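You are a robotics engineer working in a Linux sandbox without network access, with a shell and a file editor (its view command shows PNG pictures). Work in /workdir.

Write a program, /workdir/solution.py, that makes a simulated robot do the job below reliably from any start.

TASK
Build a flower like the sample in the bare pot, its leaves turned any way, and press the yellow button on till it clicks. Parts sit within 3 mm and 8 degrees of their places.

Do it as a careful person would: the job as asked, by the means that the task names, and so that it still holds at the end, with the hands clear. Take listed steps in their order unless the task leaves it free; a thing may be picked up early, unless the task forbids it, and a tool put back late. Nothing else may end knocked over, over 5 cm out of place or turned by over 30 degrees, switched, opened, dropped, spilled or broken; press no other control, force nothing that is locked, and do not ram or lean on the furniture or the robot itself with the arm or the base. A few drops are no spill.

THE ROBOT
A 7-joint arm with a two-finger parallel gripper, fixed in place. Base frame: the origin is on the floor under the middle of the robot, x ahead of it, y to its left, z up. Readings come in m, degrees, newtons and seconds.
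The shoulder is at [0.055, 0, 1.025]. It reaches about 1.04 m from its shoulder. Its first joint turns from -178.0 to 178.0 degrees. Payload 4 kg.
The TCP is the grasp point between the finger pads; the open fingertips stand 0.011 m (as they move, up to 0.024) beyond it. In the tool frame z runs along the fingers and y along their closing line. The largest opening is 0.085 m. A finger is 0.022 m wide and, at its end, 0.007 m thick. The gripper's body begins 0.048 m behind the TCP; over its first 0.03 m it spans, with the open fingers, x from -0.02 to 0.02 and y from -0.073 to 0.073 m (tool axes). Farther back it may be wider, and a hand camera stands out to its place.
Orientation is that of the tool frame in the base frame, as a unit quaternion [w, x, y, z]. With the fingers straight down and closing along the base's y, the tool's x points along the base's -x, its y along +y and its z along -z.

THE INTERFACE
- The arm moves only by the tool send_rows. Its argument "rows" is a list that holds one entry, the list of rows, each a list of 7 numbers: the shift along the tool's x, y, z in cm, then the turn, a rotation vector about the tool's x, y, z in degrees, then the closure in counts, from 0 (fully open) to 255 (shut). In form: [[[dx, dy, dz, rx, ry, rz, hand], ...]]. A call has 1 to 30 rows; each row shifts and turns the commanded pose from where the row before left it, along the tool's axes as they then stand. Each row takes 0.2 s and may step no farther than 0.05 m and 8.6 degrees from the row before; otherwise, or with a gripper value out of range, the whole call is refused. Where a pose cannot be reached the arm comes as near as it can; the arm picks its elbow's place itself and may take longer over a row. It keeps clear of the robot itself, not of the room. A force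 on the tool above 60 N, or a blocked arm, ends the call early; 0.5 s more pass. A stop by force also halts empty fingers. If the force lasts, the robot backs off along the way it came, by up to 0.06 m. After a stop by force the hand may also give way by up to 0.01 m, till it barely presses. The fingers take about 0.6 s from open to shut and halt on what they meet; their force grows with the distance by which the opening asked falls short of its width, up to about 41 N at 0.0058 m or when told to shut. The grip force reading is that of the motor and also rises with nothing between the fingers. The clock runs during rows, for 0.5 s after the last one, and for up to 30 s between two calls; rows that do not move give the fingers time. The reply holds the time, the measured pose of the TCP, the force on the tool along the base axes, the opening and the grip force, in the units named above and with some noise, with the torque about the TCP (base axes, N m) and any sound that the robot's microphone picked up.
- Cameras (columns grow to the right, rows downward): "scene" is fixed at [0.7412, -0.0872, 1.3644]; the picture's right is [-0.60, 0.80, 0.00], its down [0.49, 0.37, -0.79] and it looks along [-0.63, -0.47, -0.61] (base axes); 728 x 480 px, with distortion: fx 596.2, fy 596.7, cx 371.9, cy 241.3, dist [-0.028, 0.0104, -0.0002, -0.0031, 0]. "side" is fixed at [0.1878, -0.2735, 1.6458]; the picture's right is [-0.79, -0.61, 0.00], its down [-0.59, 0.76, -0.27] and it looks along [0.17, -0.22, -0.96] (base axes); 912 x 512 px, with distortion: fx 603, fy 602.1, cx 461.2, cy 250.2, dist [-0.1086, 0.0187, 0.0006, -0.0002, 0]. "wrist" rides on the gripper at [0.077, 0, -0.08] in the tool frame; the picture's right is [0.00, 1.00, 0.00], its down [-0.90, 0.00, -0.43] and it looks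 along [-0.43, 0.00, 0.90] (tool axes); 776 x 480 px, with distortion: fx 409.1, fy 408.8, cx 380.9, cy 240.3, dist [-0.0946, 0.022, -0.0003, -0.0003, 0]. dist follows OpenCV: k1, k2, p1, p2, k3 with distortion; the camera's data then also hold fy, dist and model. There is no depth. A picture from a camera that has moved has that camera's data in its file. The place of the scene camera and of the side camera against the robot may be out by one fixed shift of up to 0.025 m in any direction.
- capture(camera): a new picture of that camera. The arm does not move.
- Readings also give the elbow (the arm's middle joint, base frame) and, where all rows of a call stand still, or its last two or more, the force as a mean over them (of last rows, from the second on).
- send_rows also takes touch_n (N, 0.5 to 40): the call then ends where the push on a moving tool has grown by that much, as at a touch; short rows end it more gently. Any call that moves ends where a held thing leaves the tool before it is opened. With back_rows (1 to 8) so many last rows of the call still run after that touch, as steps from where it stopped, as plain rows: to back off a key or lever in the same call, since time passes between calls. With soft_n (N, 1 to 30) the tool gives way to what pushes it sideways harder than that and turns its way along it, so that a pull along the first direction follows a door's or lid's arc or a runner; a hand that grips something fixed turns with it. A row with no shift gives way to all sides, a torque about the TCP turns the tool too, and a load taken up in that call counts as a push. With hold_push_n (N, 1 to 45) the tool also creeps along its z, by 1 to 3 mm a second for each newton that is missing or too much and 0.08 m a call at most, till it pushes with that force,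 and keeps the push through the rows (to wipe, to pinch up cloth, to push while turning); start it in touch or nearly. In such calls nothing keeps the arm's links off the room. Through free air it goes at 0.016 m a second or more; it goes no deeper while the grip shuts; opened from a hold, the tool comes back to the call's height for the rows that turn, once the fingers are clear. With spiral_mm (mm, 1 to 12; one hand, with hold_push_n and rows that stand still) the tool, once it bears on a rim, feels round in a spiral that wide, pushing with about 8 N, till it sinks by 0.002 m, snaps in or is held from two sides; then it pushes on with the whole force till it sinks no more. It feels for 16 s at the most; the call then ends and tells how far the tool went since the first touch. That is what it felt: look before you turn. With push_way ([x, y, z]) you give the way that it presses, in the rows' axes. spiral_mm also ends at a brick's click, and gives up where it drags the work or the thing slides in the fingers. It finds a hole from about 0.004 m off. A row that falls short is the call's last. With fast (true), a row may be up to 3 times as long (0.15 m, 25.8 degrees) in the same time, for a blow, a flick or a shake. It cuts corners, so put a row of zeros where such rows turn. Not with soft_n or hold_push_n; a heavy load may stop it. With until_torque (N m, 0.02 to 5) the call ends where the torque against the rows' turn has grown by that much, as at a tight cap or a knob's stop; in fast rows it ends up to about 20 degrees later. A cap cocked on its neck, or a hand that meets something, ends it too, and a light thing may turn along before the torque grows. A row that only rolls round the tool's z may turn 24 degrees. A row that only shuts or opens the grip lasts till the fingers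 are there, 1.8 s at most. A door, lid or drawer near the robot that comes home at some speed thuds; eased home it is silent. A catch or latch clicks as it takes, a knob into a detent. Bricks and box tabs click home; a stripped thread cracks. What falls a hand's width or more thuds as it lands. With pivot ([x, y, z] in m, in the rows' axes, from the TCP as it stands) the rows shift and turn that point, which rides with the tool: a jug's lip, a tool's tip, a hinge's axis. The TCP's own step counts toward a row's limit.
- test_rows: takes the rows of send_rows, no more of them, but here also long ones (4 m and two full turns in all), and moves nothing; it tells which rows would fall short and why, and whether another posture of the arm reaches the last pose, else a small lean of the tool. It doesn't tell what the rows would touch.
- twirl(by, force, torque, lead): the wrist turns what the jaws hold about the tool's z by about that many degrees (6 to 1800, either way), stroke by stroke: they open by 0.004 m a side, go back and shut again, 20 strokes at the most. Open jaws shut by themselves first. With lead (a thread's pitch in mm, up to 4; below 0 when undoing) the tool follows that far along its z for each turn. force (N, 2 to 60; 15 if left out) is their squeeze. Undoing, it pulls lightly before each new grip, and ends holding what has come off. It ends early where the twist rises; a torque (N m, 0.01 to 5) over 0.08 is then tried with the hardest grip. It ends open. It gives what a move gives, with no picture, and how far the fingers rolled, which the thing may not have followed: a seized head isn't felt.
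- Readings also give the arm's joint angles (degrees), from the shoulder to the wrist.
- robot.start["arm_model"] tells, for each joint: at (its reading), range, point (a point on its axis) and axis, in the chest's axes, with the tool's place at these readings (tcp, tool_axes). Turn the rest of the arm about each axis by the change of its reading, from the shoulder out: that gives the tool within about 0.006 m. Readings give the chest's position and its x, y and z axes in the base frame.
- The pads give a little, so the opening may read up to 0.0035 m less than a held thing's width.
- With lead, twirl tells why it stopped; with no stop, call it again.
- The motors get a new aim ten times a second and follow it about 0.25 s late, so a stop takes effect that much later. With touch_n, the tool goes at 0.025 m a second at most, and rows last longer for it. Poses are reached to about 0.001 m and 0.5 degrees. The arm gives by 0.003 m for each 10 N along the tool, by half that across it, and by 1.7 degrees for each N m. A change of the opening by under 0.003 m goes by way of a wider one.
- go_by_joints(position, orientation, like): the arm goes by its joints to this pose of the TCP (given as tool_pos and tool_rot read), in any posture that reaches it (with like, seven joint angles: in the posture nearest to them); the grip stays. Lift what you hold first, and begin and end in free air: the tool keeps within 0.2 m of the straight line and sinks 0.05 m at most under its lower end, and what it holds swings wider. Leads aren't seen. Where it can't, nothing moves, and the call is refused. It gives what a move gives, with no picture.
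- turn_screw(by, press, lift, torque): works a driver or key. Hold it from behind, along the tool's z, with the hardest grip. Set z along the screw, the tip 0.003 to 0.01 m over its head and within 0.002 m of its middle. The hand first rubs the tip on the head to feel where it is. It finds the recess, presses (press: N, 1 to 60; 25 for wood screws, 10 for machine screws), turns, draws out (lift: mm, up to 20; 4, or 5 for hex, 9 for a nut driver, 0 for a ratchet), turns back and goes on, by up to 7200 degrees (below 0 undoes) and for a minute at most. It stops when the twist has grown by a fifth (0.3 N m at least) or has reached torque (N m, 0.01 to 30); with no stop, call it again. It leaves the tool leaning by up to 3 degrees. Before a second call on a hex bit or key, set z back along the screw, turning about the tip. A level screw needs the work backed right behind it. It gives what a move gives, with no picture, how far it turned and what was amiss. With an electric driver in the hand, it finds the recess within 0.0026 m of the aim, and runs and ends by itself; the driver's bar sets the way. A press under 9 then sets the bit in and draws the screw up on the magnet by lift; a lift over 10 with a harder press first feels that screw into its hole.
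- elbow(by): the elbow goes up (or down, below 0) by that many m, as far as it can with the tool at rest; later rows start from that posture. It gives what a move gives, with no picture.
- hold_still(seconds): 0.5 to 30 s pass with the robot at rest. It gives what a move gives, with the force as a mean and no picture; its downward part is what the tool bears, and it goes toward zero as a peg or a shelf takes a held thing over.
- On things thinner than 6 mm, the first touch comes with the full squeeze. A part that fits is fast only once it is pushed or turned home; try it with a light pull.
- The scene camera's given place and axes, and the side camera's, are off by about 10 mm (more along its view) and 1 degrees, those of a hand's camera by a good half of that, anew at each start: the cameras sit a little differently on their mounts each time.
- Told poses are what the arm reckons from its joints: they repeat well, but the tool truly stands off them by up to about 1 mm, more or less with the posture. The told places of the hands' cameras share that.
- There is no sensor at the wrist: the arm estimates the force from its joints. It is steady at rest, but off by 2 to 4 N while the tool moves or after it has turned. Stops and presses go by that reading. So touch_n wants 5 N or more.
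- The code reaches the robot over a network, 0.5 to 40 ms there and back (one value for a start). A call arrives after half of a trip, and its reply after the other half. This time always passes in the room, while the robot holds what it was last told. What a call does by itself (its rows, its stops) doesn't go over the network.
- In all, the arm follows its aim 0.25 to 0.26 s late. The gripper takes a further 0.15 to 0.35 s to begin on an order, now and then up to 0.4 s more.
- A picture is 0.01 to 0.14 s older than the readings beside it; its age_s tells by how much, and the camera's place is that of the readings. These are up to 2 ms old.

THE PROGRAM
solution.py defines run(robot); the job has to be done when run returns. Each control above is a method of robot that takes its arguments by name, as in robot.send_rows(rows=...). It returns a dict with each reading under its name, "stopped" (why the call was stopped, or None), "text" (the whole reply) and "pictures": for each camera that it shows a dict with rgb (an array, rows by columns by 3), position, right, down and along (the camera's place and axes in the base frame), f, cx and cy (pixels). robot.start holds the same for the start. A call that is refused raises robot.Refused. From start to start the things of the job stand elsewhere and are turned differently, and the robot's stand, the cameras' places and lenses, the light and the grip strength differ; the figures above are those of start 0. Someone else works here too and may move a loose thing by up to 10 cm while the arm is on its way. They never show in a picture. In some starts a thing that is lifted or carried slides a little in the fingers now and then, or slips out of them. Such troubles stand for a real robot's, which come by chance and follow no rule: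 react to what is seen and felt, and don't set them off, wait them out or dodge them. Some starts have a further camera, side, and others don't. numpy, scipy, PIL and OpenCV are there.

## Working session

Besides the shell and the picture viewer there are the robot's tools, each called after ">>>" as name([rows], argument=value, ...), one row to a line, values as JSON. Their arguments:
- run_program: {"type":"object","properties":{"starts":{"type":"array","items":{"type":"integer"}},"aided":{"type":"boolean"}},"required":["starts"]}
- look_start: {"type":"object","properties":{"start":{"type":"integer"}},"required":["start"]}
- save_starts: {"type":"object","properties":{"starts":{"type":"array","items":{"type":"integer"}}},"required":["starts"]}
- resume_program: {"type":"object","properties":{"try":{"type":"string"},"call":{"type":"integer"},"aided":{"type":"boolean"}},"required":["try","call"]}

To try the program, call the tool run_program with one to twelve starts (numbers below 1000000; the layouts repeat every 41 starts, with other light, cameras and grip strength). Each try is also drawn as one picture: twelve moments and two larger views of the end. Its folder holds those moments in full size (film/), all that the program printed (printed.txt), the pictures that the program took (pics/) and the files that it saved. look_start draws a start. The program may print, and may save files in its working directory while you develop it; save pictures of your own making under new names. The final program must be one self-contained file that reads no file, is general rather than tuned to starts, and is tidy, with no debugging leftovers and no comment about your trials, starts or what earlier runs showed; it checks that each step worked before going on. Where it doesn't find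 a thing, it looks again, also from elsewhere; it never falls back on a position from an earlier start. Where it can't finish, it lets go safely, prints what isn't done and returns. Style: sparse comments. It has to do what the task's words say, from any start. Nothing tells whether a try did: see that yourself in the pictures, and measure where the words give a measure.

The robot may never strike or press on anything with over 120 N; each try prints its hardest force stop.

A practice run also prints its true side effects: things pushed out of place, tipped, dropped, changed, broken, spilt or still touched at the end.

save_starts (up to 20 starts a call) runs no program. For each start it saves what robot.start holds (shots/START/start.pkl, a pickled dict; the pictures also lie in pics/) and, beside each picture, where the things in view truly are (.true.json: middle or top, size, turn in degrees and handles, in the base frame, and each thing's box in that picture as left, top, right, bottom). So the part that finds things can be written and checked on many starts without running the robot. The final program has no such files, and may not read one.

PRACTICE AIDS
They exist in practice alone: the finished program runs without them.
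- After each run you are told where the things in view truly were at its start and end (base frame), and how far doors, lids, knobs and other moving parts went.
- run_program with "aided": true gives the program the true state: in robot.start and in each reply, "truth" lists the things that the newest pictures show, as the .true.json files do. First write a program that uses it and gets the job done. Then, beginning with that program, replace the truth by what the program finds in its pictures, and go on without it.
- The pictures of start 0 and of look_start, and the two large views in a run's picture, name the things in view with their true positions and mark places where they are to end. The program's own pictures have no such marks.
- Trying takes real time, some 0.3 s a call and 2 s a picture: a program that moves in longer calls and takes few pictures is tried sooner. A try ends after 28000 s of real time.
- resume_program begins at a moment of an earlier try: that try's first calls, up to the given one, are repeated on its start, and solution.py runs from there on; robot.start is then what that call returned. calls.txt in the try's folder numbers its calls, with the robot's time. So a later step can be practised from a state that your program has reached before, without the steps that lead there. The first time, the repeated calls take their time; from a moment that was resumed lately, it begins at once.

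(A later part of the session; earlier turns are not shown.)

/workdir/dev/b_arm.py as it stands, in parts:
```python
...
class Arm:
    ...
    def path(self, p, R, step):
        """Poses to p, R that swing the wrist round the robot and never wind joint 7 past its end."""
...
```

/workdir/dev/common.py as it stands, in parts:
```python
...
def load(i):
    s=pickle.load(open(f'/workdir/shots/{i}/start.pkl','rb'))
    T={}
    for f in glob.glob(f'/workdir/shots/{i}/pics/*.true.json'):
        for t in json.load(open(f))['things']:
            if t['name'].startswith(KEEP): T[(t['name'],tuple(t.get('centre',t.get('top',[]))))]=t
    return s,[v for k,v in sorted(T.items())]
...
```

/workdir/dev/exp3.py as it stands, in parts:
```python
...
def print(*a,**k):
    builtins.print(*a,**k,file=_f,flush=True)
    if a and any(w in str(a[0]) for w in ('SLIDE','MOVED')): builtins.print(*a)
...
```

```bash
cd /workdir; cat dev/c_view.py dev/t_cal.py dev/exp3.py dev/common.py dev/show.py dev/mont.py
```

```text
class View:
    """A picture with its camera; mount (a shift and a turn in the camera's axes) corrects the told place."""

    def __init__(self, picture, mount=np.zeros(6)):
        self.told = np.array(picture["position"]), np.array([picture[k] for k in ("right", "down", "along")])
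        self.focus = np.array([picture["f"], picture.get("fy", picture["f"])])
        self.middle = np.array([picture["cx"], picture["cy"]])
        self.dist = np.array(picture.get("dist", np.zeros(5)), float)
        self.rgb = cv2.GaussianBlur(picture["rgb"].astype(np.float32), (0, 0), 0.7)
        self.size = np.array(self.rgb.shape[1::-1])
        self.remount(mount)

    def remount(self, mount):
        eye, axes = self.told
        self.eye = eye + mount[:3] @ axes
        self.axes = Rot.from_rotvec(mount[3:]).as_matrix().T @ axes

    def project(self, points):
        q = (points - self.eye) @ self.axes.T
        depth = np.maximum(q[..., 2], 1e-3)
        x, y = np.clip(q[..., 0] / depth, -1.6, 1.6), np.clip(q[..., 1] / depth, -1.6, 1.6)
        k1, k2, p1, p2, k3 = self.dist
        r2 = x * x + y * y
        scale = 1 + r2 * (k1 + r2 * (k2 + r2 * k3))
        return np.stack([x * scale + 2 * p1 * x * y + p2 * (r2 + 2 * x * x),
                         y * scale + 2 * p2 * x * y + p1 * (r2 + 2 * y * y)], -1) * self.focus + self.middle

    def on_plane(self, pixels, z):
        flat = ((np.asarray(pixels, float) - self.middle) / self.focus).reshape(-1, 1, 2)
        rays = np.c_[cv2.undistortPoints(flat, np.eye(3), self.dist)[:, 0], np.ones(len(flat))] @ self.axes
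        return (self.eye + rays * (z - self.eye[2]) / np.minimum(rays[:, 2:], -1e-3)).reshape(np.shape(pixels)[:-1] + (3,))

    def within(self, pixels, margin=3):
        return np.all((pixels > margin) & (pixels < self.size - margin), -1)

    def sample(self, image, pixels):
        flat = pixels.reshape(-1, 2)
        grid = np.resize(flat, (len(flat) // 1000 + 1, 1000, 2)).astype(np.float32)
        values = cv2.remap(image, grid, None, cv2.INTER_LINEAR, borderMode=cv2.BORDER_REPLICATE)
        return values.reshape((-1,) + image.shape[2:])[:len(flat)].reshape(pixels.shape[:-1] + image.shape[2:])

    def normals(self, points, tangents):
        along = unit(self.project(points + 1e-4 * tangents) - self.project(points) + 1e-9)
        return along[..., ::-1] * [1, -1]

    def contrast(self, pixels, normals, reach=1.3):
        """From 0 to 1: how clearly an edge runs through each pixel, across its normal."""
        a, b = (self.sample(self.rgb, pixels + side * reach * normals) for side in (1, -1))
        step = np.linalg.norm(a - b, axis=-1) / ((a + b).mean(-1) / 2 + 25)
        return step / (step + 0.18) * self.within(pixels)

    def snap(self, pixels, normals, reach):
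        """The nearest clear edge along each normal, and its weight."""
        offsets = np.arange(-reach - 1.5, reach + 1.6, 0.5)
        profile = self.sample(self.rgb, pixels[:, None] + offsets[:, None] * normals[:, None])
        step = np.linalg.norm(profile[:, 4:] - profile[:, :-4], axis=-1) / (profile.mean((1, 2))[:, None] + 25)
        left, peak, right = step[:, :-2], step[:, 1:-1], step[:, 2:]
        offsets = offsets[3:-3]
        merit = np.where((peak >= left) & (peak > right), peak / (peak + 0.18), 0) * np.exp(-0.5 * (offsets / reach) ** 2)
        k = np.arange(len(pixels)), merit.argmax(1)
        shift = offsets[k[1]] + 0.25 * (right[k] - left[k]) / np.maximum(2 * peak[k] - left[k] - right[k], 1e-6) * (merit[k] > 0)
        weight = np.clip((peak[k] - 0.03) / 0.15, 0, 1) * (merit[k] > 0) * self.within(pixels, reach + 3)
        return pixels + shift[:, None] * normals, weight


def across(axis, towards):
    """Two unit vectors square to the axis, the first one pointing as near as it can to towards."""
    u = unit(towards - (towards @ axis) * axis + 1e-7 * np.cross(axis, [0.3, 0.5, 0.8]))
    return u, np.cross(axis, u)


def arc(centre, u, v, radius, n, half=180.0):
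    """Points and tangents of a circle, half degrees to either side of u."""
    t = np.radians(half) * ((np.arange(n) + 0.5) * 2 / n - 1)[:, None]
    return np.hstack([centre + radius * (np.cos(t) * u + np.sin(t) * v), np.cos(t) * v - np.sin(t) * u])


def line(a, b, n):
    return np.hstack([a + np.linspace(0, 1, n)[:, None] * (b - a), np.tile(unit(b - a), (n, 1))])


def settle_edges(views, edges_of, u, reaches=(4, 3, 2, 1.5)):
    """Fits u (in units of its prior spread) so that edges_of(u), one array a view, lie on the pictures' edges."""
    def pixels(u):
        return np.vstack([view.project(edges[:, :3]) for view, edges in zip(views, edges_of(u))])

    for reach in reaches:
        normals, targets, weights = [], [], []
        for view, edges in zip(views, edges_of(u)):
            normals.append(view.normals(edges[:, :3], edges[:, 3:]))
            target, weight = view.snap(view.project(edges[:, :3]), normals[-1], reach)
            targets.append(target)
            weights.append(weight)
        normals, targets, weights = np.vstack(normals), np.vstack(targets), np.concatenate(weights)
        here = pixels(u)
        miss = ((targets - here) * normals).sum(1)
        slope = np.stack([((pixels(u + 0.01 * e) - here) * normals).sum(1) / 0.01 for e in np.eye(len(u))], 1)
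        change = np.zeros(len(u))
        for _ in range(5):
            w = 0.5 * weights / (1 + ((miss - slope @ change) / (0.35 * reach)) ** 2)
            change = np.linalg.solve(slope.T * w @ slope + np.eye(len(u)), slope.T * w @ miss - u)
        u = u + change
    return u, weights * (np.abs(miss - slope @ change) < 1.0)

import sys,pickle,glob
exec(open('dev/a_head.py').read()+open('dev/b_arm.py').read()+open('dev/c_view.py').read())
def pot_edges(c,ro=.0465,ri=.0415,dz=.002,rh=.0052):
    u,v=np.eye(3)[:2]
    return np.vstack([arc(c+dz*UP,u,v,ro,48),arc(c+dz*UP,u,v,ri,48),arc(c-.0015*UP,u,v,rh,32)])
def search(view,edges,shifts):
    px=view.project(edges[None,:,:3]+shifts[:,None]); n=view.normals(edges[:,:3],edges[:,3:])
    return shifts[view.contrast(px,n[None],2).mean(1).argmax()]
def calib(L):
    V=[View(r['pictures']['wrist']) for t,r,s in L if t=='cal']
    c0=np.array([t for t in L[4][1]['truth'] if t['name']=='flower pot'][0]['centre']); c0[2]=.816
    g=np.arange(-.014,.0141,.001); sh=np.array([(x,y,0) for x in g for y in g]); M=[];RR=[]
    for v in V:
        c=c0+search(v,pot_edges(c0),sh)
        u,q=settle_edges([v],lambda u:[pot_edges(c+u[:3]*.01)],np.zeros(3),(5,4,3,2,1.5))
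        M.append(v.axes@(c+u[:3]*.01-v.eye))
    def res(x):
        out=[x[:3]/.006,x[3:6]/.01,[x[9]/.02]]
        for v,m in zip(V,M):
            v.remount(x[:6]); q=v.axes@(x[6:9]-v.eye); m=m*(1+x[9]); d=unit(m); e=q-m
            out+=[(e-(e@d)*d)/.0002,[(e@d)/.0006]]
        return np.concatenate(out)
    s=least_squares(res,np.r_[np.zeros(6),c0,0],x_scale=.001); x=s.x
    S=np.r_[[.006]*3,[.01]*3,[.005]*3,.001,.001,.002,.0005,[.0002]*18]
    def E(u):
        d=u*S
        for v in V: v.remount(x[:6]+d[:6])
        return [pot_edges(x[6:9]+d[6:9]+d[13+3*k:16+3*k],.0465+d[9],.0415+d[10],.002+d[11],.0052+d[12]) for k in range(len(V))]
    u,q=settle_edges(V,E,np.zeros(len(S)),(3,2,1.5,1.5)); d=u*S
    return x[:9]+d[:9],c0,np.sqrt(np.mean(s.fun[7:]**2)),np.r_[.0465+d[9],.0415+d[10],.002+d[11],.0052+d[12],d[13:].std()]*1e3,q.mean()
if __name__=='__main__':
  MM={}
  for f in sorted(glob.glob('runs/01[123]*/log.pkl')):
    L=pickle.load(open(f,'rb')); x,c0,rms,rr,q=calib(L); MM[f.split('/')[1]]=x
    print(f[5:17],np.round(x[:3]*1e3,1),np.round(np.degrees(x[3:6]),2),'pot',np.round((x[6:9]-c0)*1e3,1),'rms %.2f'%(rms),np.round(rr,2),round(q,2))
  pickle.dump(MM,open('dev/mounts.pkl','wb'))
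import pickle
LOG=[]
import builtins
_f=open('dbg.txt','w')
def print(*a,**k):
    builtins.print(*a,**k,file=_f,flush=True)
    if a and any(w in str(a[0]) for w in ('SLIDE','MOVED')): builtins.print(*a)
def run(robot):
    try:
        a=Arm(robot); LOG.append(('start',robot.start,robot.start)); work(a,robot)
    except Exception as e: builtins.print('ERR',repr(e)[:100])
    finally: pickle.dump(LOG,open('log.pkl','wb'))
def work(a,robot):
    W=[]
    def upd(T):
        for t in T:
            if 'centre' not in t: continue
            n=t['name']; old=[w for w in W if w['name']==n]
            if old:
                o=min(old,key=lambda w:np.linalg.norm(np.subtract(w['centre'],t['centre'])))
                two=n in('stem bead','leaf pair')
                if two and len(old)==2:
                    same=[w for w in old if np.linalg.norm(np.subtract(w['centre'],t['centre']))<.004]
                    o=same[0] if same else next((w for w in old if w.get('cur')),o)
                if not two or len(old)==2 or np.linalg.norm(np.subtract(o['centre'],t['centre']))<.01: o.update(t); continue
            W.append(dict(t))
    def shot(tag,cam='wrist'):
        r=robot.capture(camera=cam); LOG.append((tag,r,a.reply)); upd(r['truth'])
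    def show(tag):
        r=a.reply; ex={k:v for k,v in r.items() if k not in ('stopped','time_s','tool_pos','tool_rot','wrist_force','moment','finger_gap','finger_force','joint angles','elbow',"joints allow a turn about the tool's z of",'chest position','chest axes','text','pictures','truth','mean force') and not k.startswith('stopped in')}
        print(tag,np.round((a.p-a.goal_p)*1000,1),'F',a.force,'gap',a.gap,'STOP' if r['stopped'] else '',ex or '')
    g=lambda n:[w for w in W if w['name']==n]
    xy=lambda t:np.array(t['centre'][:2])
    def obs(skip):
        o=[]
        for w in W:
            if any(w is s for s in skip): continue
            if w['name']=='sample flower': o+=[(*xy(w),.047,.909),(*xy(w),.014,.927)]
            elif 'size' in w and 'foot_top_z' in w: o.append((*xy(w),max(w['size'][:2])/2*(.7 if 'leaf' in w['name'] else 1),w['foot_top_z'][1]))
        return o
    H=hand_outline(.04)
    def gp(pitch): return np.array([-min(.006,.0004*pitch),0,TIP])
    def best(c,z,zt,pitch,skip,yaws=None):
        if yaws is None: yaws=bearing(c)+np.arange(-140,141,10)
        out=[(-9,0)]; O=obs(skip)
        for y in yaws:
            R=orient(y,pitch); p=at_height(c,z)-R.apply(gp(pitch)); st=max(strain(p,R),strain(at_height(p,zt),R))
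            if st<1: out.append((min(clearance(p+R.apply(H),O),.02)-.01*max(st-.5,0)-1e-6*abs(wrap(y-bearing(c))),y))
        return max(out)
    upd(robot.start['truth']); P=g('flower pot')[0]
    e0=a.reply['elbow']; a.note(robot.elbow(by=0.25)); print('elbow',e0,a.reply['elbow'],a.reply['joint angles']); a.resync()
    def view(c,R,dist,tag,z=.816,ray=(-.35,0,.937)):
        p=at_height(c,z)-dist*R.apply(ray)-R.apply(EYE)
        if strain(p,R)>1 or p[2]<.965: return False
        a.go(p,R,rest=1); shot(tag); return True
    c=xy(P)
    for db in (0,-20,20):
        cc=SHOULDER+heading(bearing(c)+db)*min(apart(c,SHOULDER)-.03,.68); print(view(cc,orient(bearing(cc),25),.40,'survey',.76,(-.43,0,.903)),end=' ')
    for psi,out,side in ((0,0,0),(110,0,22),(110,0,-22),(0,25,0),(-110,0,22),(-110,0,-22)):
        c=xy(P); b=bearing(c)
        for more in range(0,40,5):
            R=Rot.from_rotvec(heading(b-90)*(out+more)+heading(b)*side,degrees=True)*orient(b+psi)
            if any(view(c,R,d,'cal') for d in (.25,.27,.29,.32)): print(more,end=' '); break
    print()
    def brief(t): print('     true',t['name'],t['centre'],t['tilt'],t['foot_top_z'])
    def pick(t,tip,zt,zplace,prefer):
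        t['cur']=True
        for k in range(3):
            c=xy(t); yaws=[t['yaw'],t['yaw']+180] if t['name']=='leaf pair' else None
            opts=[]
            for pitch in (0,10,20,26,32,38):
                z=tip+(HALF_PAD+gp(pitch)[0])*np.sin(np.radians(pitch))
                s1,yaw=best(c,z,zt,pitch,[t],yaws); s2,_=best(xy(P),zplace,zt,pitch,[t,P,S]+done)
                opts.append((s1+s2-.0002*abs(pitch-prefer),pitch,yaw,z))
            sc,pitch,yaw,z=max(opts); print('== pick',t['name'],'score',round(sc,3),'pitch',pitch,'r',round(apart(c,SHOULDER),2))
            R=orient(yaw,pitch); p=at_height(c,z)-R.apply(gp(pitch))
            a.to_height(max(a.goal_p[2],.975)); a.set_gap(.04); a.go(at_height(p,.975),R); shot('above')
            if apart(xy(t),c)>.004: print('MOVED',t['name']); continue
            a.to_height(t['foot_top_z'][1]+0.045,rest=1); shot('pre')
            if apart(xy(t),c)>.004: print('MOVED',t['name']); continue
            break
        ok=a.go(p,step=0.015,touch=8); show('down')
        if not ok: a.to_height(a.p[2]+.001)
        a.grip(0); show('shut'); shot('shut'); t0=a.R.inv().apply(np.array(t['centre'])-a.p)
        a.to_height(a.goal_p[2]+0.03,step=0.01); a.to_height(zt,rest=1); shot('held'); slide(t,t0)
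        return t0,pitch
    def slide(t,t0):
        d=np.round((a.R.inv().apply(np.array(t['centre'])-a.p)-t0)*1000)
        if abs(d).max()>1 or t['tilt']>1 or a.reply['stopped']: print('   SLIDE',t['name'],d,t['tilt'],a.gap,a.reply['stopped'])
        if a.gap<.005:
            a.note(robot.hold_still(seconds=2)); shot('lost','scene'); shot('lost'); brief(t); raise RuntimeError('lost')
    def place(t,t0,pitch,z0,z1):
        h=t['size'][2]/2
        for k in range(3):
            c=xy(P); cl,yaw=best(c,max(z1,.83),a.goal_p[2],pitch,[t,P,S]+done); R=orient(yaw,pitch)
            off=heading(yaw)*-.035 if t['name']!='leaf pair' else heading(yaw)*-.01+heading(yaw+90)*.035
            if t is S: off=off*.3
            p=at_height(c,z0+h)-R.apply(t0)
            a.go(at_height(p+off,a.goal_p[2]),R); shot('over')
            a.to_height(p[2]+.012,rest=1); shot('beside')
            if apart(xy(P),c)<.004: break
            print('MOVED pot'); a.to_height(1.0)
        slide(t,t0)
        t1=a.R.inv().apply(np.array(t['centre'])-a.p)
        if np.linalg.norm(t1-t0)>.0015: t0=t1
        p=at_height(c,z0+h)-R.apply(t0)
        a.go(p+.004*UP,rest=1); shot('hover')
        if t is not S and pitch<25: z1=max(z1,z1+(.916+.003)-(p[2]+z1-z0+PALM))
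        a.go(p+(z1-z0)*UP,step=0.005,touch=8); show(f'ins want {z1:.4f}')
    def release(t):
        a.grip(0.04); a.to_height(a.p[2]+.01); a.to_height(.965,rest=1); shot('after'); brief(t); t['cur']=False; done.append(t)
    S=g('flower stem')[0]; done=[]
    t0,pitch=pick(S,0.898-0.045,1.05,.87,0); place(S,t0,pitch,.816,.783); release(S)
    beads=g('stem bead'); leaves=g('leaf pair'); seat=0.816; top=.916
    for t,h,tip,pref in ((beads[0],.026,.008,26),(leaves[0],.013,.003,0),(beads[1],.026,.008,0),(leaves[1],.013,.003,0),(g('petal ring')[0],.013,.005,0)):
        t0,pitch=pick(t,0.76+tip,.975,seat+tip,pref); place(t,t0,pitch,top,seat-0.002); release(t); seat+=h
    t=g('flower button')[0]; t0,pitch=pick(t,0.762,.975,seat,0); place(t,t0,pitch,top,seat-0.002)
    for k in range(1):
        a.to_height(a.aim_p[2]-0.002,touch=30); show('push')
    release(t); shot('end','scene')
import pickle,json,glob,numpy as np,cv2
KEEP=('flower','leaf','stem','petal','sample','drying')
def load(i):
    s=pickle.load(open(f'/workdir/shots/{i}/start.pkl','rb'))
    T={}
    for f in glob.glob(f'/workdir/shots/{i}/pics/*.true.json'):
        for t in json.load(open(f))['things']:
            if t['name'].startswith(KEEP): T[(t['name'],tuple(t.get('centre',t.get('top',[]))))]=t
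    return s,[v for k,v in sorted(T.items())]
def proj(p,X):
    X=np.atleast_2d(X)-p['position']
    c=np.stack([X@p['right'],X@p['down'],X@p['along']],1)
    K=np.array([[p['f'],0,p['cx']],[0,p['fy'],p['cy']],[0,0,1]])
    return cv2.projectPoints(c,np.zeros(3),np.zeros(3),K,np.array(p['dist'],float))[0][:,0]
import sys,pickle,cv2,numpy as np
# show.py run out cols scale crop(x0,y0,x1,y1) tags...
run,out,cols,scale=sys.argv[1],sys.argv[2],int(sys.argv[3]),float(sys.argv[4]); x0,y0,x1,y1=map(int,sys.argv[5].split(','))
g=[]
for rr in run.split(','):
  L=pickle.load(open(f'runs/{rr}/log.pkl','rb'))
  for k,e in enumerate(L):
    if e[0] in sys.argv[6:] or str(k) in sys.argv[6:]:
        im=list(e[1]['pictures'].values())[0]['rgb'][y0:y1,x0:x1,::-1].copy(); im=cv2.copyMakeBorder(im,0,y1-y0-im.shape[0],0,x1-x0-im.shape[1],0)
        im=cv2.resize(im,None,fx=scale,fy=scale,interpolation=cv2.INTER_AREA if scale<1 else cv2.INTER_CUBIC); cv2.putText(im,f'{k} {e[0]}',(2,12),0,.45,(255,255,255),1); g.append(im)
while len(g)%cols: g.append(np.zeros_like(g[0]))
cv2.imwrite(out,np.vstack([np.hstack(g[r:r+cols]) for r in range(0,len(g),cols)]))
import sys,cv2,numpy as np
out,cols,scale=sys.argv[1],int(sys.argv[2]),float(sys.argv[3])
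g=[cv2.imread(f) for f in sys.argv[4:]]
h=max(x.shape[0] for x in g); w=max(x.shape[1] for x in g)
g=[cv2.copyMakeBorder(x,0,h-x.shape[0],0,w-x.shape[1],0) for x in g]
while len(g)%cols: g.append(np.zeros_like(g[0]))
m=np.vstack([np.hstack(g[r:r+cols]) for r in range(0,len(g),cols)])
cv2.imwrite(out,cv2.resize(m,None,fx=scale,fy=scale,interpolation=cv2.INTER_AREA if scale<1 else cv2.INTER_CUBIC))
```

```bash
cd /workdir; python dev/show.py 012_start3,012_start9,012_start5,012_start17,012_start19,012_start10 view/a.png 3 0.6 0,0,776,480 survey; python - <<'E'
import pickle
L=pickle.load(open('runs/013_start9/log.pkl','rb'))
print([(k,e[0]) for k,e in enumerate(L)])
for t in L[0][1]['truth']: print(t)
print(L[0][1]['pictures'].keys(), {k:v for k,v in L[0][1]['pictures']['wrist'].items() if k!='rgb'})
E
```

```text
[(0, 'start'), (1, 'survey'), (2, 'survey'), (3, 'survey'), (4, 'cal'), (5, 'cal'), (6, 'cal'), (7, 'cal'), (8, 'cal'), (9, 'cal'), (10, 'above'), (11, 'pre'), (12, 'shut'), (13, 'held'), (14, 'over'), (15, 'beside'), (16, 'hover'), (17, 'after'), (18, 'above'), (19, 'pre'), (20, 'above'), (21, 'pre'), (22, 'shut'), (23, 'held'), (24, 'over'), (25, 'beside'), (26, 'hover'), (27, 'after'), (28, 'above'), (29, 'pre'), (30, 'shut'), (31, 'held'), (32, 'over'), (33, 'beside'), (34, 'hover'), (35, 'after'), (36, 'above'), (37, 'pre'), (38, 'shut'), (39, 'held'), (40, 'over'), (41, 'beside'), (42, 'hover'), (43, 'after'), (44, 'above'), (45, 'pre'), (46, 'shut'), (47, 'held'), (48, 'over'), (49, 'beside'), (50, 'hover'), (51, 'after'), (52, 'above'), (53, 'pre'), (54, 'shut'), (55, 'held'), (56, 'over'), (57, 'beside'), (58, 'hover'), (59, 'after'), (60, 'above'), (61, 'pre'), (62, 'shut'), (63, 'held'), (64, 'over'), (65, 'beside'), (66, 'hover'), (67, 'after'), (68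, 'end')]
{'name': 'flower pot', 'centre': [0.44, -0.317, 0.788], 'size': [0.092, 0.088, 0.056], 'yaw': 69.0, 'tilt': 0, 'foot_top_z': [0.76, 0.816]}
{'name': 'flower stem', 'centre': [0.482, -0.174, 0.833], 'size': [0.01, 0.01, 0.13], 'yaw': -101.0, 'tilt': 0, 'foot_top_z': [0.768, 0.898]}
{'name': 'stem bead', 'centre': [0.327, -0.112, 0.773], 'size': [0.022, 0.021, 0.026], 'yaw': -20.0, 'tilt': 0, 'foot_top_z': [0.76, 0.786]}
{'name': 'leaf pair', 'centre': [0.316, -0.226, 0.766], 'size': [0.09, 0.027, 0.013], 'yaw': 17.0, 'tilt': 0, 'foot_top_z': [0.76, 0.773]}
{'name': 'stem bead', 'centre': [0.318, -0.385, 0.773], 'size': [0.022, 0.021, 0.026], 'yaw': 127.0, 'tilt': 0, 'foot_top_z': [0.76, 0.786]}
{'name': 'leaf pair', 'centre': [0.463, -0.041, 0.766], 'size': [0.09, 0.027, 0.013], 'yaw': 135.0, 'tilt': 0, 'foot_top_z': [0.76, 0.773]}
{'name': 'petal ring', 'centre': [0.384, -0.48, 0.766], 'size': [0.082, 0.074, 0.013], 'yaw': 169.0, 'tilt': 0, 'foot_top_z': [0.76, 0.773]}
{'name': 'flower button', 'centre': [0.291, -0.464, 0.769], 'size': [0.026, 0.026, 0.018], 'yaw': -100.0, 'tilt': 0, 'foot_top_z': [0.76, 0.778]}
{'name': 'drying block', 'centre': [0.482, -0.174, 0.774], 'size': [0.07, 0.07, 0.028], 'yaw': -101.0, 'tilt': 0, 'foot_top_z': [0.76, 0.788]}
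{'name': 'sample flower', 'centre': [0.506, -0.478, 0.843], 'size': [0.092, 0.093, 0.166], 'yaw': -81.0, 'tilt': 0, 'foot_top_z': [0.76, 0.926]}
{'name': 'flat paintbrush', 'centre': [0.628, -0.247, 0.772], 'size': [0.186, 0.007, 0.007], 'yaw': 0.0, 'tilt': 0, 'foot_top_z': [0.768, 0.775]}
dict_keys(['scene', 'wrist', 'side']) {'position': array([ 0.2935, -0.2998,  1.1622]), 'right': array([ 6.e-04,  1.e+00, -2.e-04]), 'down': array([ 9.031e-01, -4.000e-04,  4.293e-01]), 'along': array([ 4.293e-01, -4.000e-04, -9.031e-01]), 'f': 409.1, 'cx': 380.9, 'cy': 240.3, 'fy': 408.8, 'dist': array([-0.0946,  0.022 , -0.0003, -0.0003,  0.    ]), 'model': 'radial', 'age_s': 0.042}
```

View /workdir/view/a.png

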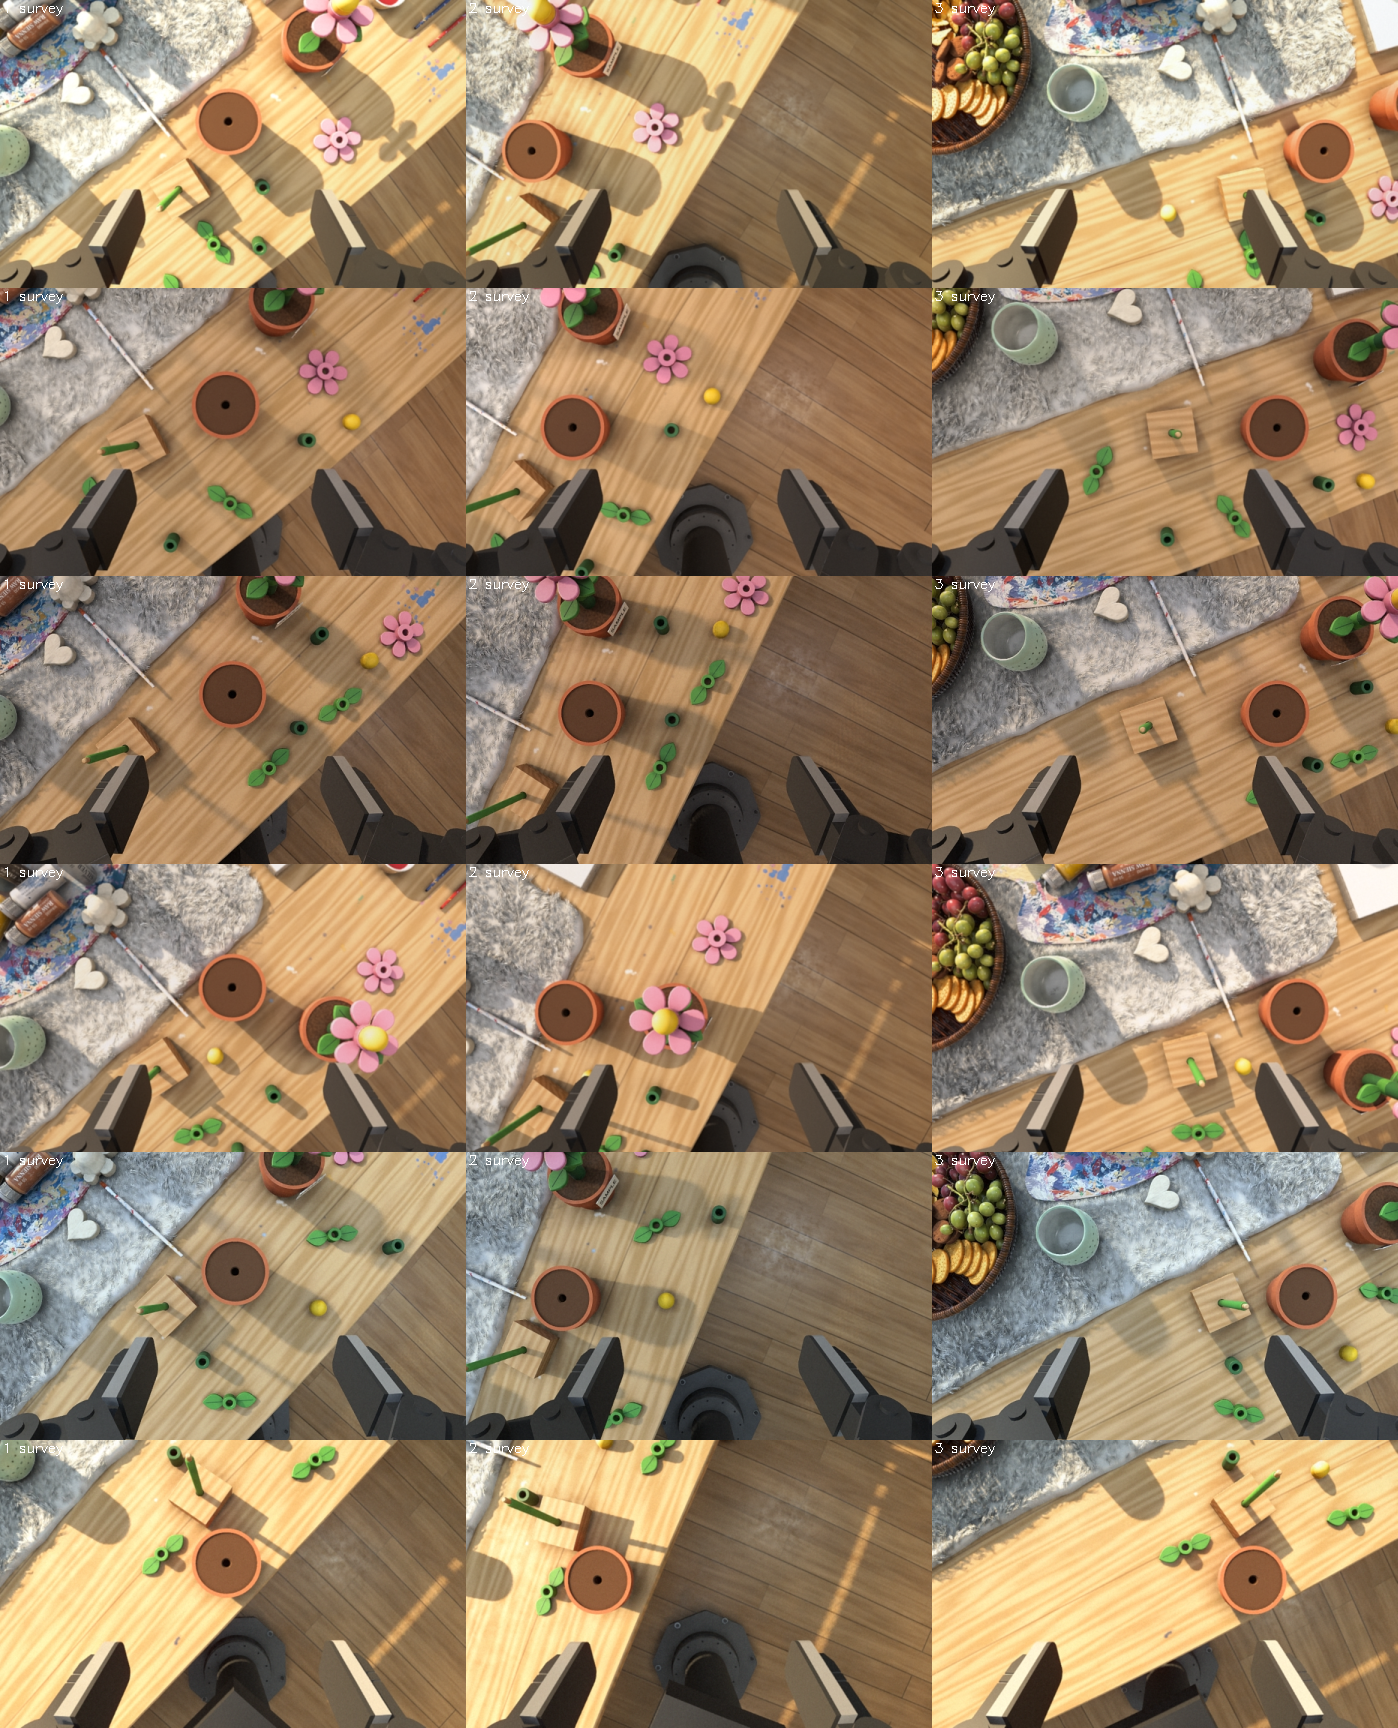

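```bash
cd /workdir; python dev/show.py 013_start9 view/a.png 4 0.5 0,0,776,480 10 11 13 14 15 16 17 21 23 24 25 27 29 31 33 35 53 55 57 59 61 63 65 67; python dev/show.py 013_start3,013_start46,013_start58,013_start51,011_start8 view/b.png 7 1.0 260,180,500,480 beside
```

```text
(no output)
```

View /workdir/view/a.png

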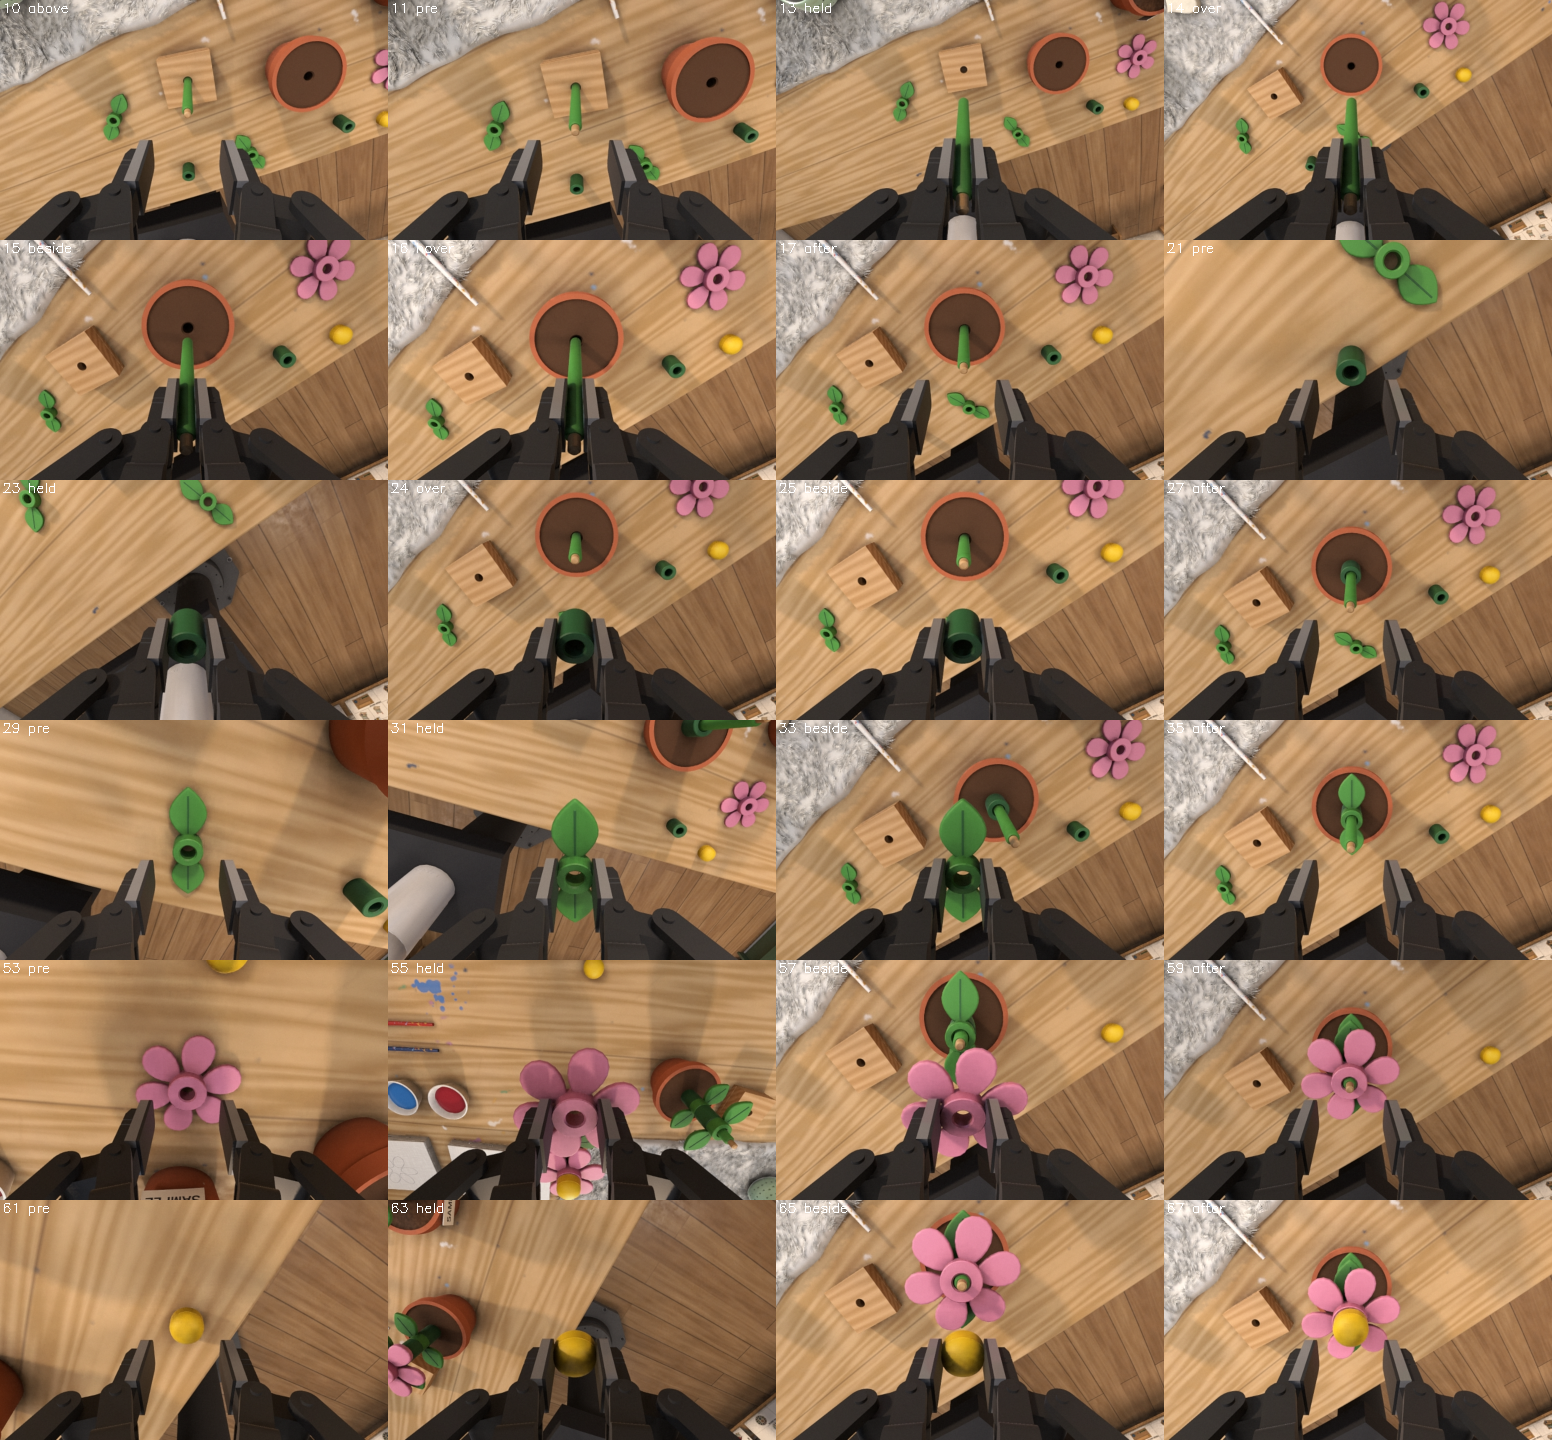

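View /workdir/view/b.png

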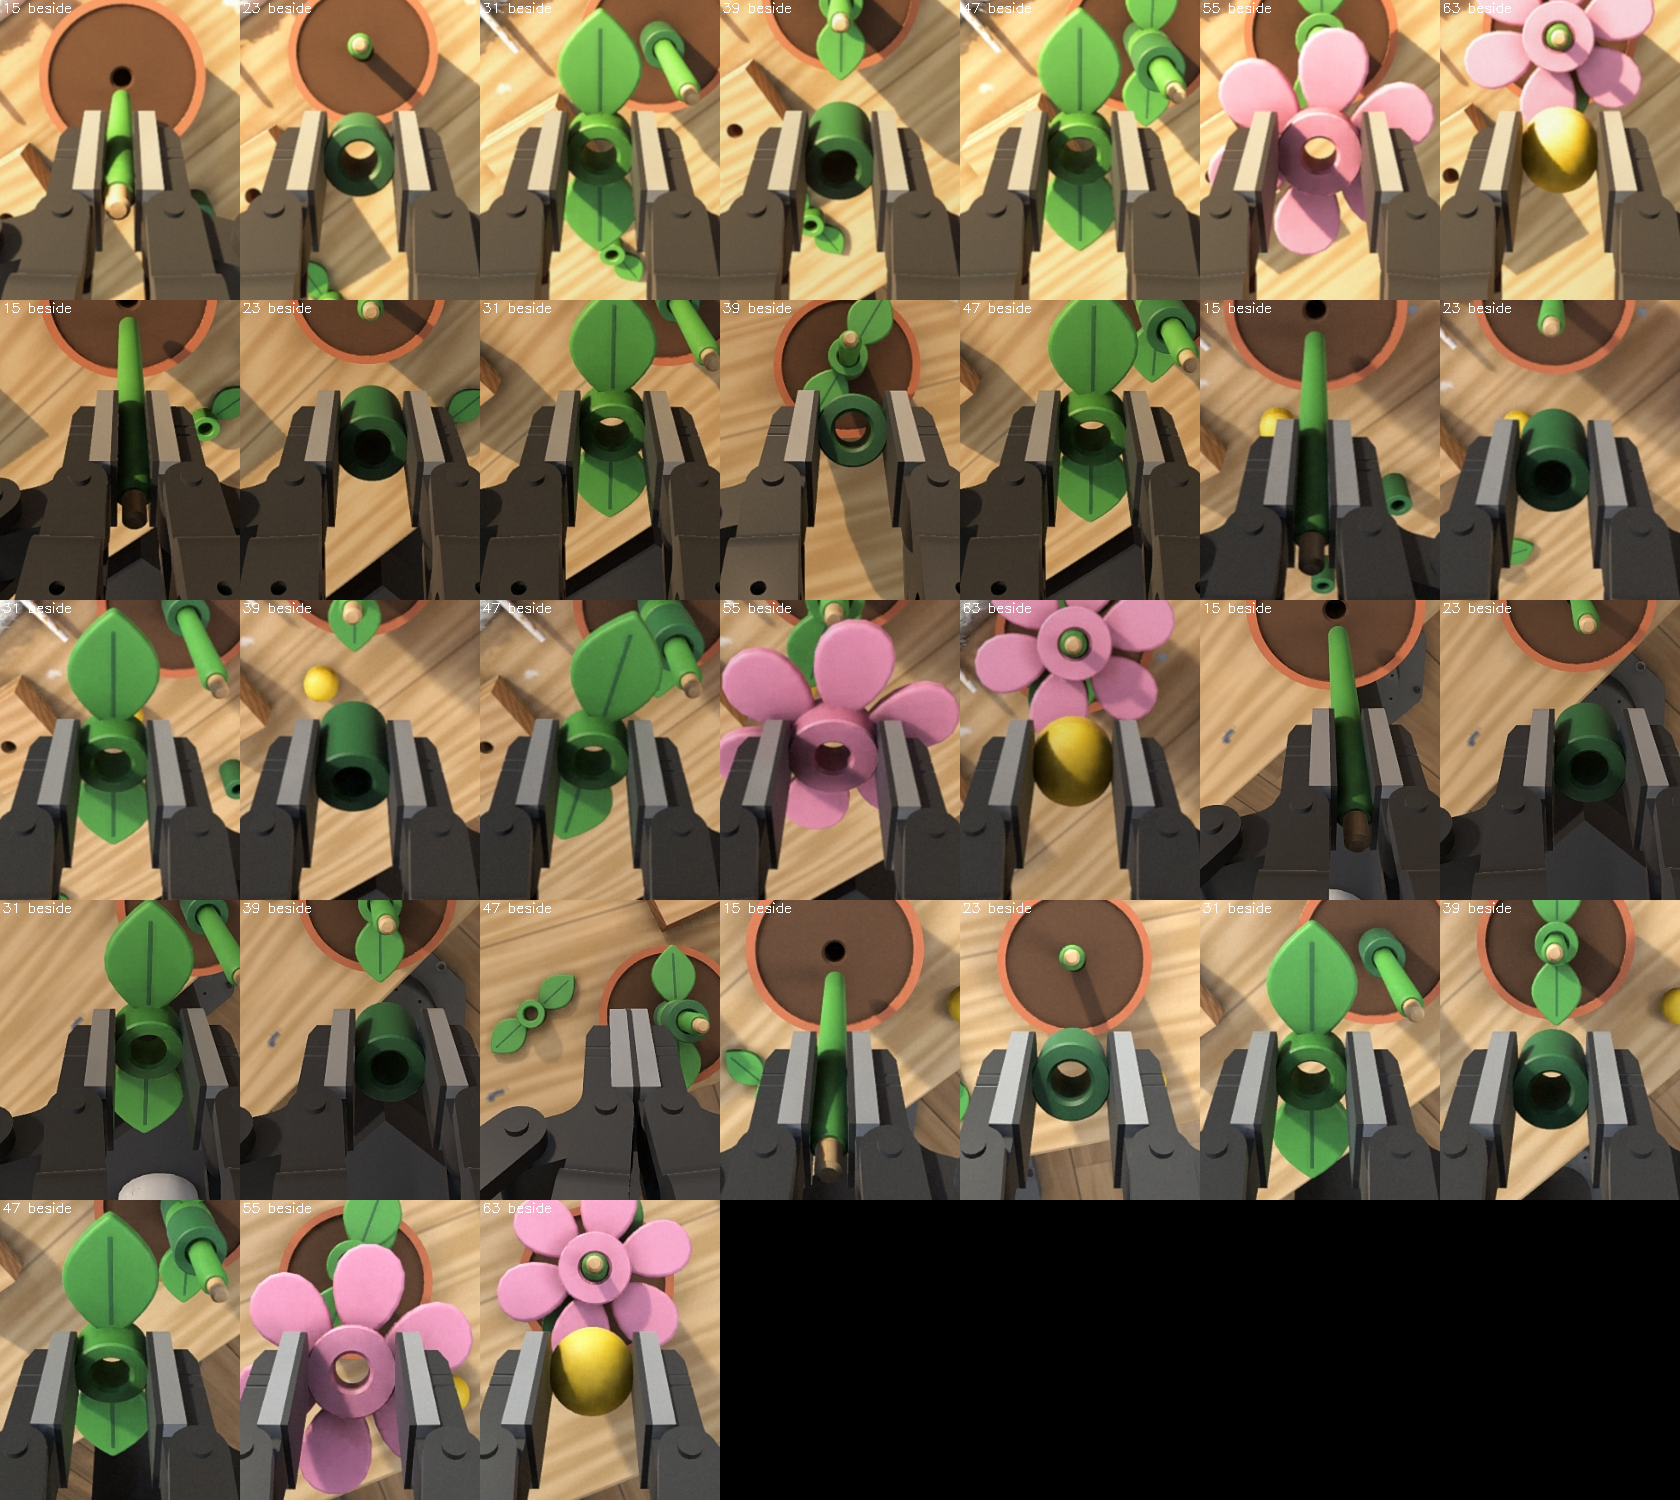

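```bash
cd /workdir; grep -h -i "slide\|moved" runs/01[13]*/dbg.txt; python - <<'E'
import sys; sys.path.insert(0,'dev')
from common import *
for i in range(41):
    s,T=load(i); p=s['pictures']['scene']; a=p['position']+p['along']*(0.76-p['position'][2])/p['along'][2]
    P=np.array([t['centre'] for t in T if 'centre' in t])[:,:2]; pot=[t for t in T if t['name']=='flower pot']
    c=(P.max(0)+P.min(0))/2; b=lambda q:np.degrees(np.arctan2(q[1],q[0]-.055))
    pc=np.array(pot[0]['centre'][:2])
    print(i,len(T),'axis-kit',np.round(a[:2]-c,2),'tool',np.round(s['tool_pos'],2),'b tool/kit %.0f %.0f'%(b(s['tool_pos']),b(c)),'spread %.2f frompot %.2f'%(np.linalg.norm(P-c,axis=1).max(),np.linalg.norm(P-pc,axis=1).max()),s['chest position'])
E
```

```text
   SLIDE leaf pair [ 0.  0. -3.] 0 0.0207 None
   SLIDE leaf pair [ 0.  0. -3.] 0 0.0207 None
   SLIDE petal ring [ 29.  -9. 183.] 15 0.0 stopped in row 5: the held thing left the tool; the commanded pose is now the measured one
   SLIDE leaf pair [-4. -0.  2.] 2 0.0206 None
   SLIDE leaf pair [-92. -64. 164.] 0 0.0 stopped in row 1: the held thing left the tool; the commanded pose is now the measured one
   SLIDE petal ring [ 0. -0. -0.] 2 0.0276 None
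MOVED stem bead
0 8 axis-kit [-0.23 -0.06] tool [ 0.06 -0.37  1.11] b tool/kit -89 -59 spread 0.23 frompot 0.30 [-0.0, 0.0, 1.0249]
1 9 axis-kit [-0.03 -0.32] tool [0.15 0.45 1.07] b tool/kit 79 40 spread 0.26 frompot 0.28 [0.0001, -0.0001, 1.0247]
2 10 axis-kit [-0.16 -0.18] tool [ 0.5  -0.08  1.04] b tool/kit -11 7 spread 0.25 frompot 0.29 [-0.0001, 0.0, 1.0247]
3 10 axis-kit [-0.07 -0.15] tool [ 0.54 -0.04  1.03] b tool/kit -5 6 spread 0.24 frompot 0.30 [0.0001, -0.0001, 1.0248]
4 8 axis-kit [-0.17  0.02] tool [-0.13 -0.35  1.03] b tool/kit -118 -73 spread 0.26 frompot 0.25 [0.0, 0.0001, 1.0248]
5 9 axis-kit [-0.12 -0.07] tool [ 0.48 -0.07  1.04] b tool/kit -10 -52 spread 0.25 frompot 0.31 [0.0001, -0.0001, 1.0248]
6 9 axis-kit [-0.16 -0.03] tool [ 0.43 -0.15  1.05] b tool/kit -22 -44 spread 0.27 frompot 0.30 [-0.0001, 0.0, 1.0248]
7 9 axis-kit [-0.05 -0.14] tool [0.46 0.01 1.06] b tool/kit 1 -5 spread 0.20 frompot 0.29 [-0.0001, 0.0, 1.0246]
8 9 axis-kit [-0.09 -0.12] tool [0.45 0.09 1.08] b tool/kit 12 2 spread 0.27 frompot 0.30 [-0.0002, -0.0001, 1.0247]
9 10 axis-kit [-0.16  0.03] tool [ 0.37 -0.3   1.08] b tool/kit -44 -37 spread 0.24 frompot 0.28 [0.0001, -0.0002, 1.0247]
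10 8 axis-kit [ 0.15 -0.02] tool [ 0.09 -0.45  1.05] b tool/kit -86 -54 spread 0.27 frompot 0.46 [-0.0001, -0.0, 1.0247]
11 8 axis-kit [-0.09  0.09] tool [ 0.46 -0.3   1.07] b tool/kit -36 12 spread 0.27 frompot 0.52 [0.0, -0.0001, 1.0247]
12 9 axis-kit [-0.15 -0.21] tool [0.43 0.17 1.1 ] b tool/kit 24 1 spread 0.24 frompot 0.22 [0.0, -0.0002, 1.025]
13 9 axis-kit [-0.18  0.08] tool [ 0.23 -0.3   1.13] b tool/kit -59 -54 spread 0.29 frompot 0.57 [0.0002, -0.0, 1.0248]
14 10 axis-kit [-0.04 -0.07] tool [0.5  0.16 1.04] b tool/kit 19 9 spread 0.29 frompot 0.31 [-0.0, -0.0, 1.025]
15 9 axis-kit [-0.23  0.02] tool [ 0.45 -0.18  1.09] b tool/kit -25 -54 spread 0.21 frompot 0.28 [0.0001, 0.0001, 1.0247]
16 8 axis-kit [ 0.07 -0.25] tool [0.47 0.08 1.09] b tool/kit 11 47 spread 0.26 frompot 0.27 [0.0001, 0.0, 1.0249]
17 9 axis-kit [-0.23 -0.01] tool [ 0.04 -0.45  1.02] b tool/kit -91 -46 spread 0.26 frompot 0.35 [0.0001, -0.0001, 1.0249]
18 8 axis-kit [-0.17 -0.21] tool [ 0.4  -0.22  1.1 ] b tool/kit -32 9 spread 0.29 frompot 0.31 [0.0, 0.0002, 1.0249]
19 8 axis-kit [-0.28  0.01] tool [ 0.08 -0.37  1.09] b tool/kit -86 -56 spread 0.24 frompot 0.29 [-0.0001, 0.0001, 1.0248]
20 10 axis-kit [-0.11  0.07] tool [ 0.33 -0.32  1.07] b tool/kit -50 -49 spread 0.20 frompot 0.28 [-0.0, 0.0004, 1.0248]
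21 10 axis-kit [-0.09 -0.12] tool [0.46 0.17 1.07] b tool/kit 24 5 spread 0.23 frompot 0.27 [-0.0002, 0.0002, 1.0247]
22 9 axis-kit [-0.23 -0.07] tool [0.35 0.32 1.03] b tool/kit 48 6 spread 0.25 frompot 0.29 [0.0, 0.0, 1.0249]
23 9 axis-kit [0.09 0.02] tool [0.36 0.27 1.03] b tool/kit 41 3 spread 0.24 frompot 0.33 [0.0, -0.0004, 1.0248]
24 8 axis-kit [-0.25  0.07] tool [ 0.05 -0.37  1.11] b tool/kit -90 -56 spread 0.25 frompot 0.28 [0.0, 0.0001, 1.025]
25 8 axis-kit [-0.09 -0.15] tool [ 0.4  -0.24  1.1 ] b tool/kit -35 -1 spread 0.21 frompot 0.20 [0.0, 0.0, 1.0246]
26 8 axis-kit [ 0.18 -0.02] tool [ 0.44 -0.14  1.06] b tool/kit -21 6 spread 0.28 frompot 0.35 [0.0001, 0.0001, 1.0248]
27 9 axis-kit [-0.16 -0.05] tool [0.51 0.25 1.04] b tool/kit 29 -1 spread 0.23 frompot 0.27 [0.0001, -0.0001, 1.0249]
28 8 axis-kit [-0.02 -0.14] tool [ 0.46 -0.22  1.05] b tool/kit -29 10 spread 0.26 frompot 0.30 [0.0001, 0.0, 1.0249]
29 9 axis-kit [-0.12 -0.12] tool [0.48 0.25 1.09] b tool/kit 30 4 spread 0.24 frompot 0.31 [0.0003, 0.0, 1.0249]
30 10 axis-kit [-0.1  -0.18] tool [ 0.46 -0.03  1.06] b tool/kit -5 7 spread 0.28 frompot 0.28 [-0.0001, -0.0001, 1.0246]
31 9 axis-kit [0.18 0.08] tool [0.33 0.29 1.11] b tool/kit 47 6 spread 0.27 frompot 0.26 [0.0002, 0.0, 1.0247]
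32 10 axis-kit [-0.27 -0.05] tool [ 0.41 -0.2   1.08] b tool/kit -30 -51 spread 0.26 frompot 0.30 [-0.0001, 0.0, 1.0246]
33 8 axis-kit [ 0.06 -0.11] tool [ 0.31 -0.33  1.12] b tool/kit -52 1 spread 0.23 frompot 0.25 [-0.0, 0.0, 1.0247]
34 10 axis-kit [-0.08 -0.15] tool [0.45 0.1  1.07] b tool/kit 15 6 spread 0.21 frompot 0.25 [0.0, -0.0001, 1.0247]
35 10 axis-kit [-0.16  0.09] tool [ 0.21 -0.41  1.04] b tool/kit -69 -53 spread 0.28 frompot 0.34 [-0.0001, -0.0001, 1.0247]
36 9 axis-kit [-0.1  -0.15] tool [0.35 0.33 1.05] b tool/kit 48 6 spread 0.23 frompot 0.30 [-0.0002, 0.0001, 1.025]
37 10 axis-kit [-0.05 -0.22] tool [0.46 0.28 1.07] b tool/kit 35 47 spread 0.23 frompot 0.28 [0.0001, 0.0, 1.0246]
38 8 axis-kit [-0.17 -0.04] tool [-0.01 -0.38  1.06] b tool/kit -99 -53 spread 0.25 frompot 0.28 [0.0002, -0.0001, 1.0247]
39 9 axis-kit [-0.15  0.04] tool [0.37 0.25 1.13] b tool/kit 39 12 spread 0.25 frompot 0.31 [-0.0001, -0.0001, 1.0248]
40 10 axis-kit [-0.19 -0.11] tool [ 0.48 -0.05  1.11] b tool/kit -6 2 spread 0.23 frompot 0.26 [-0.0, 0.0, 1.0246]
```

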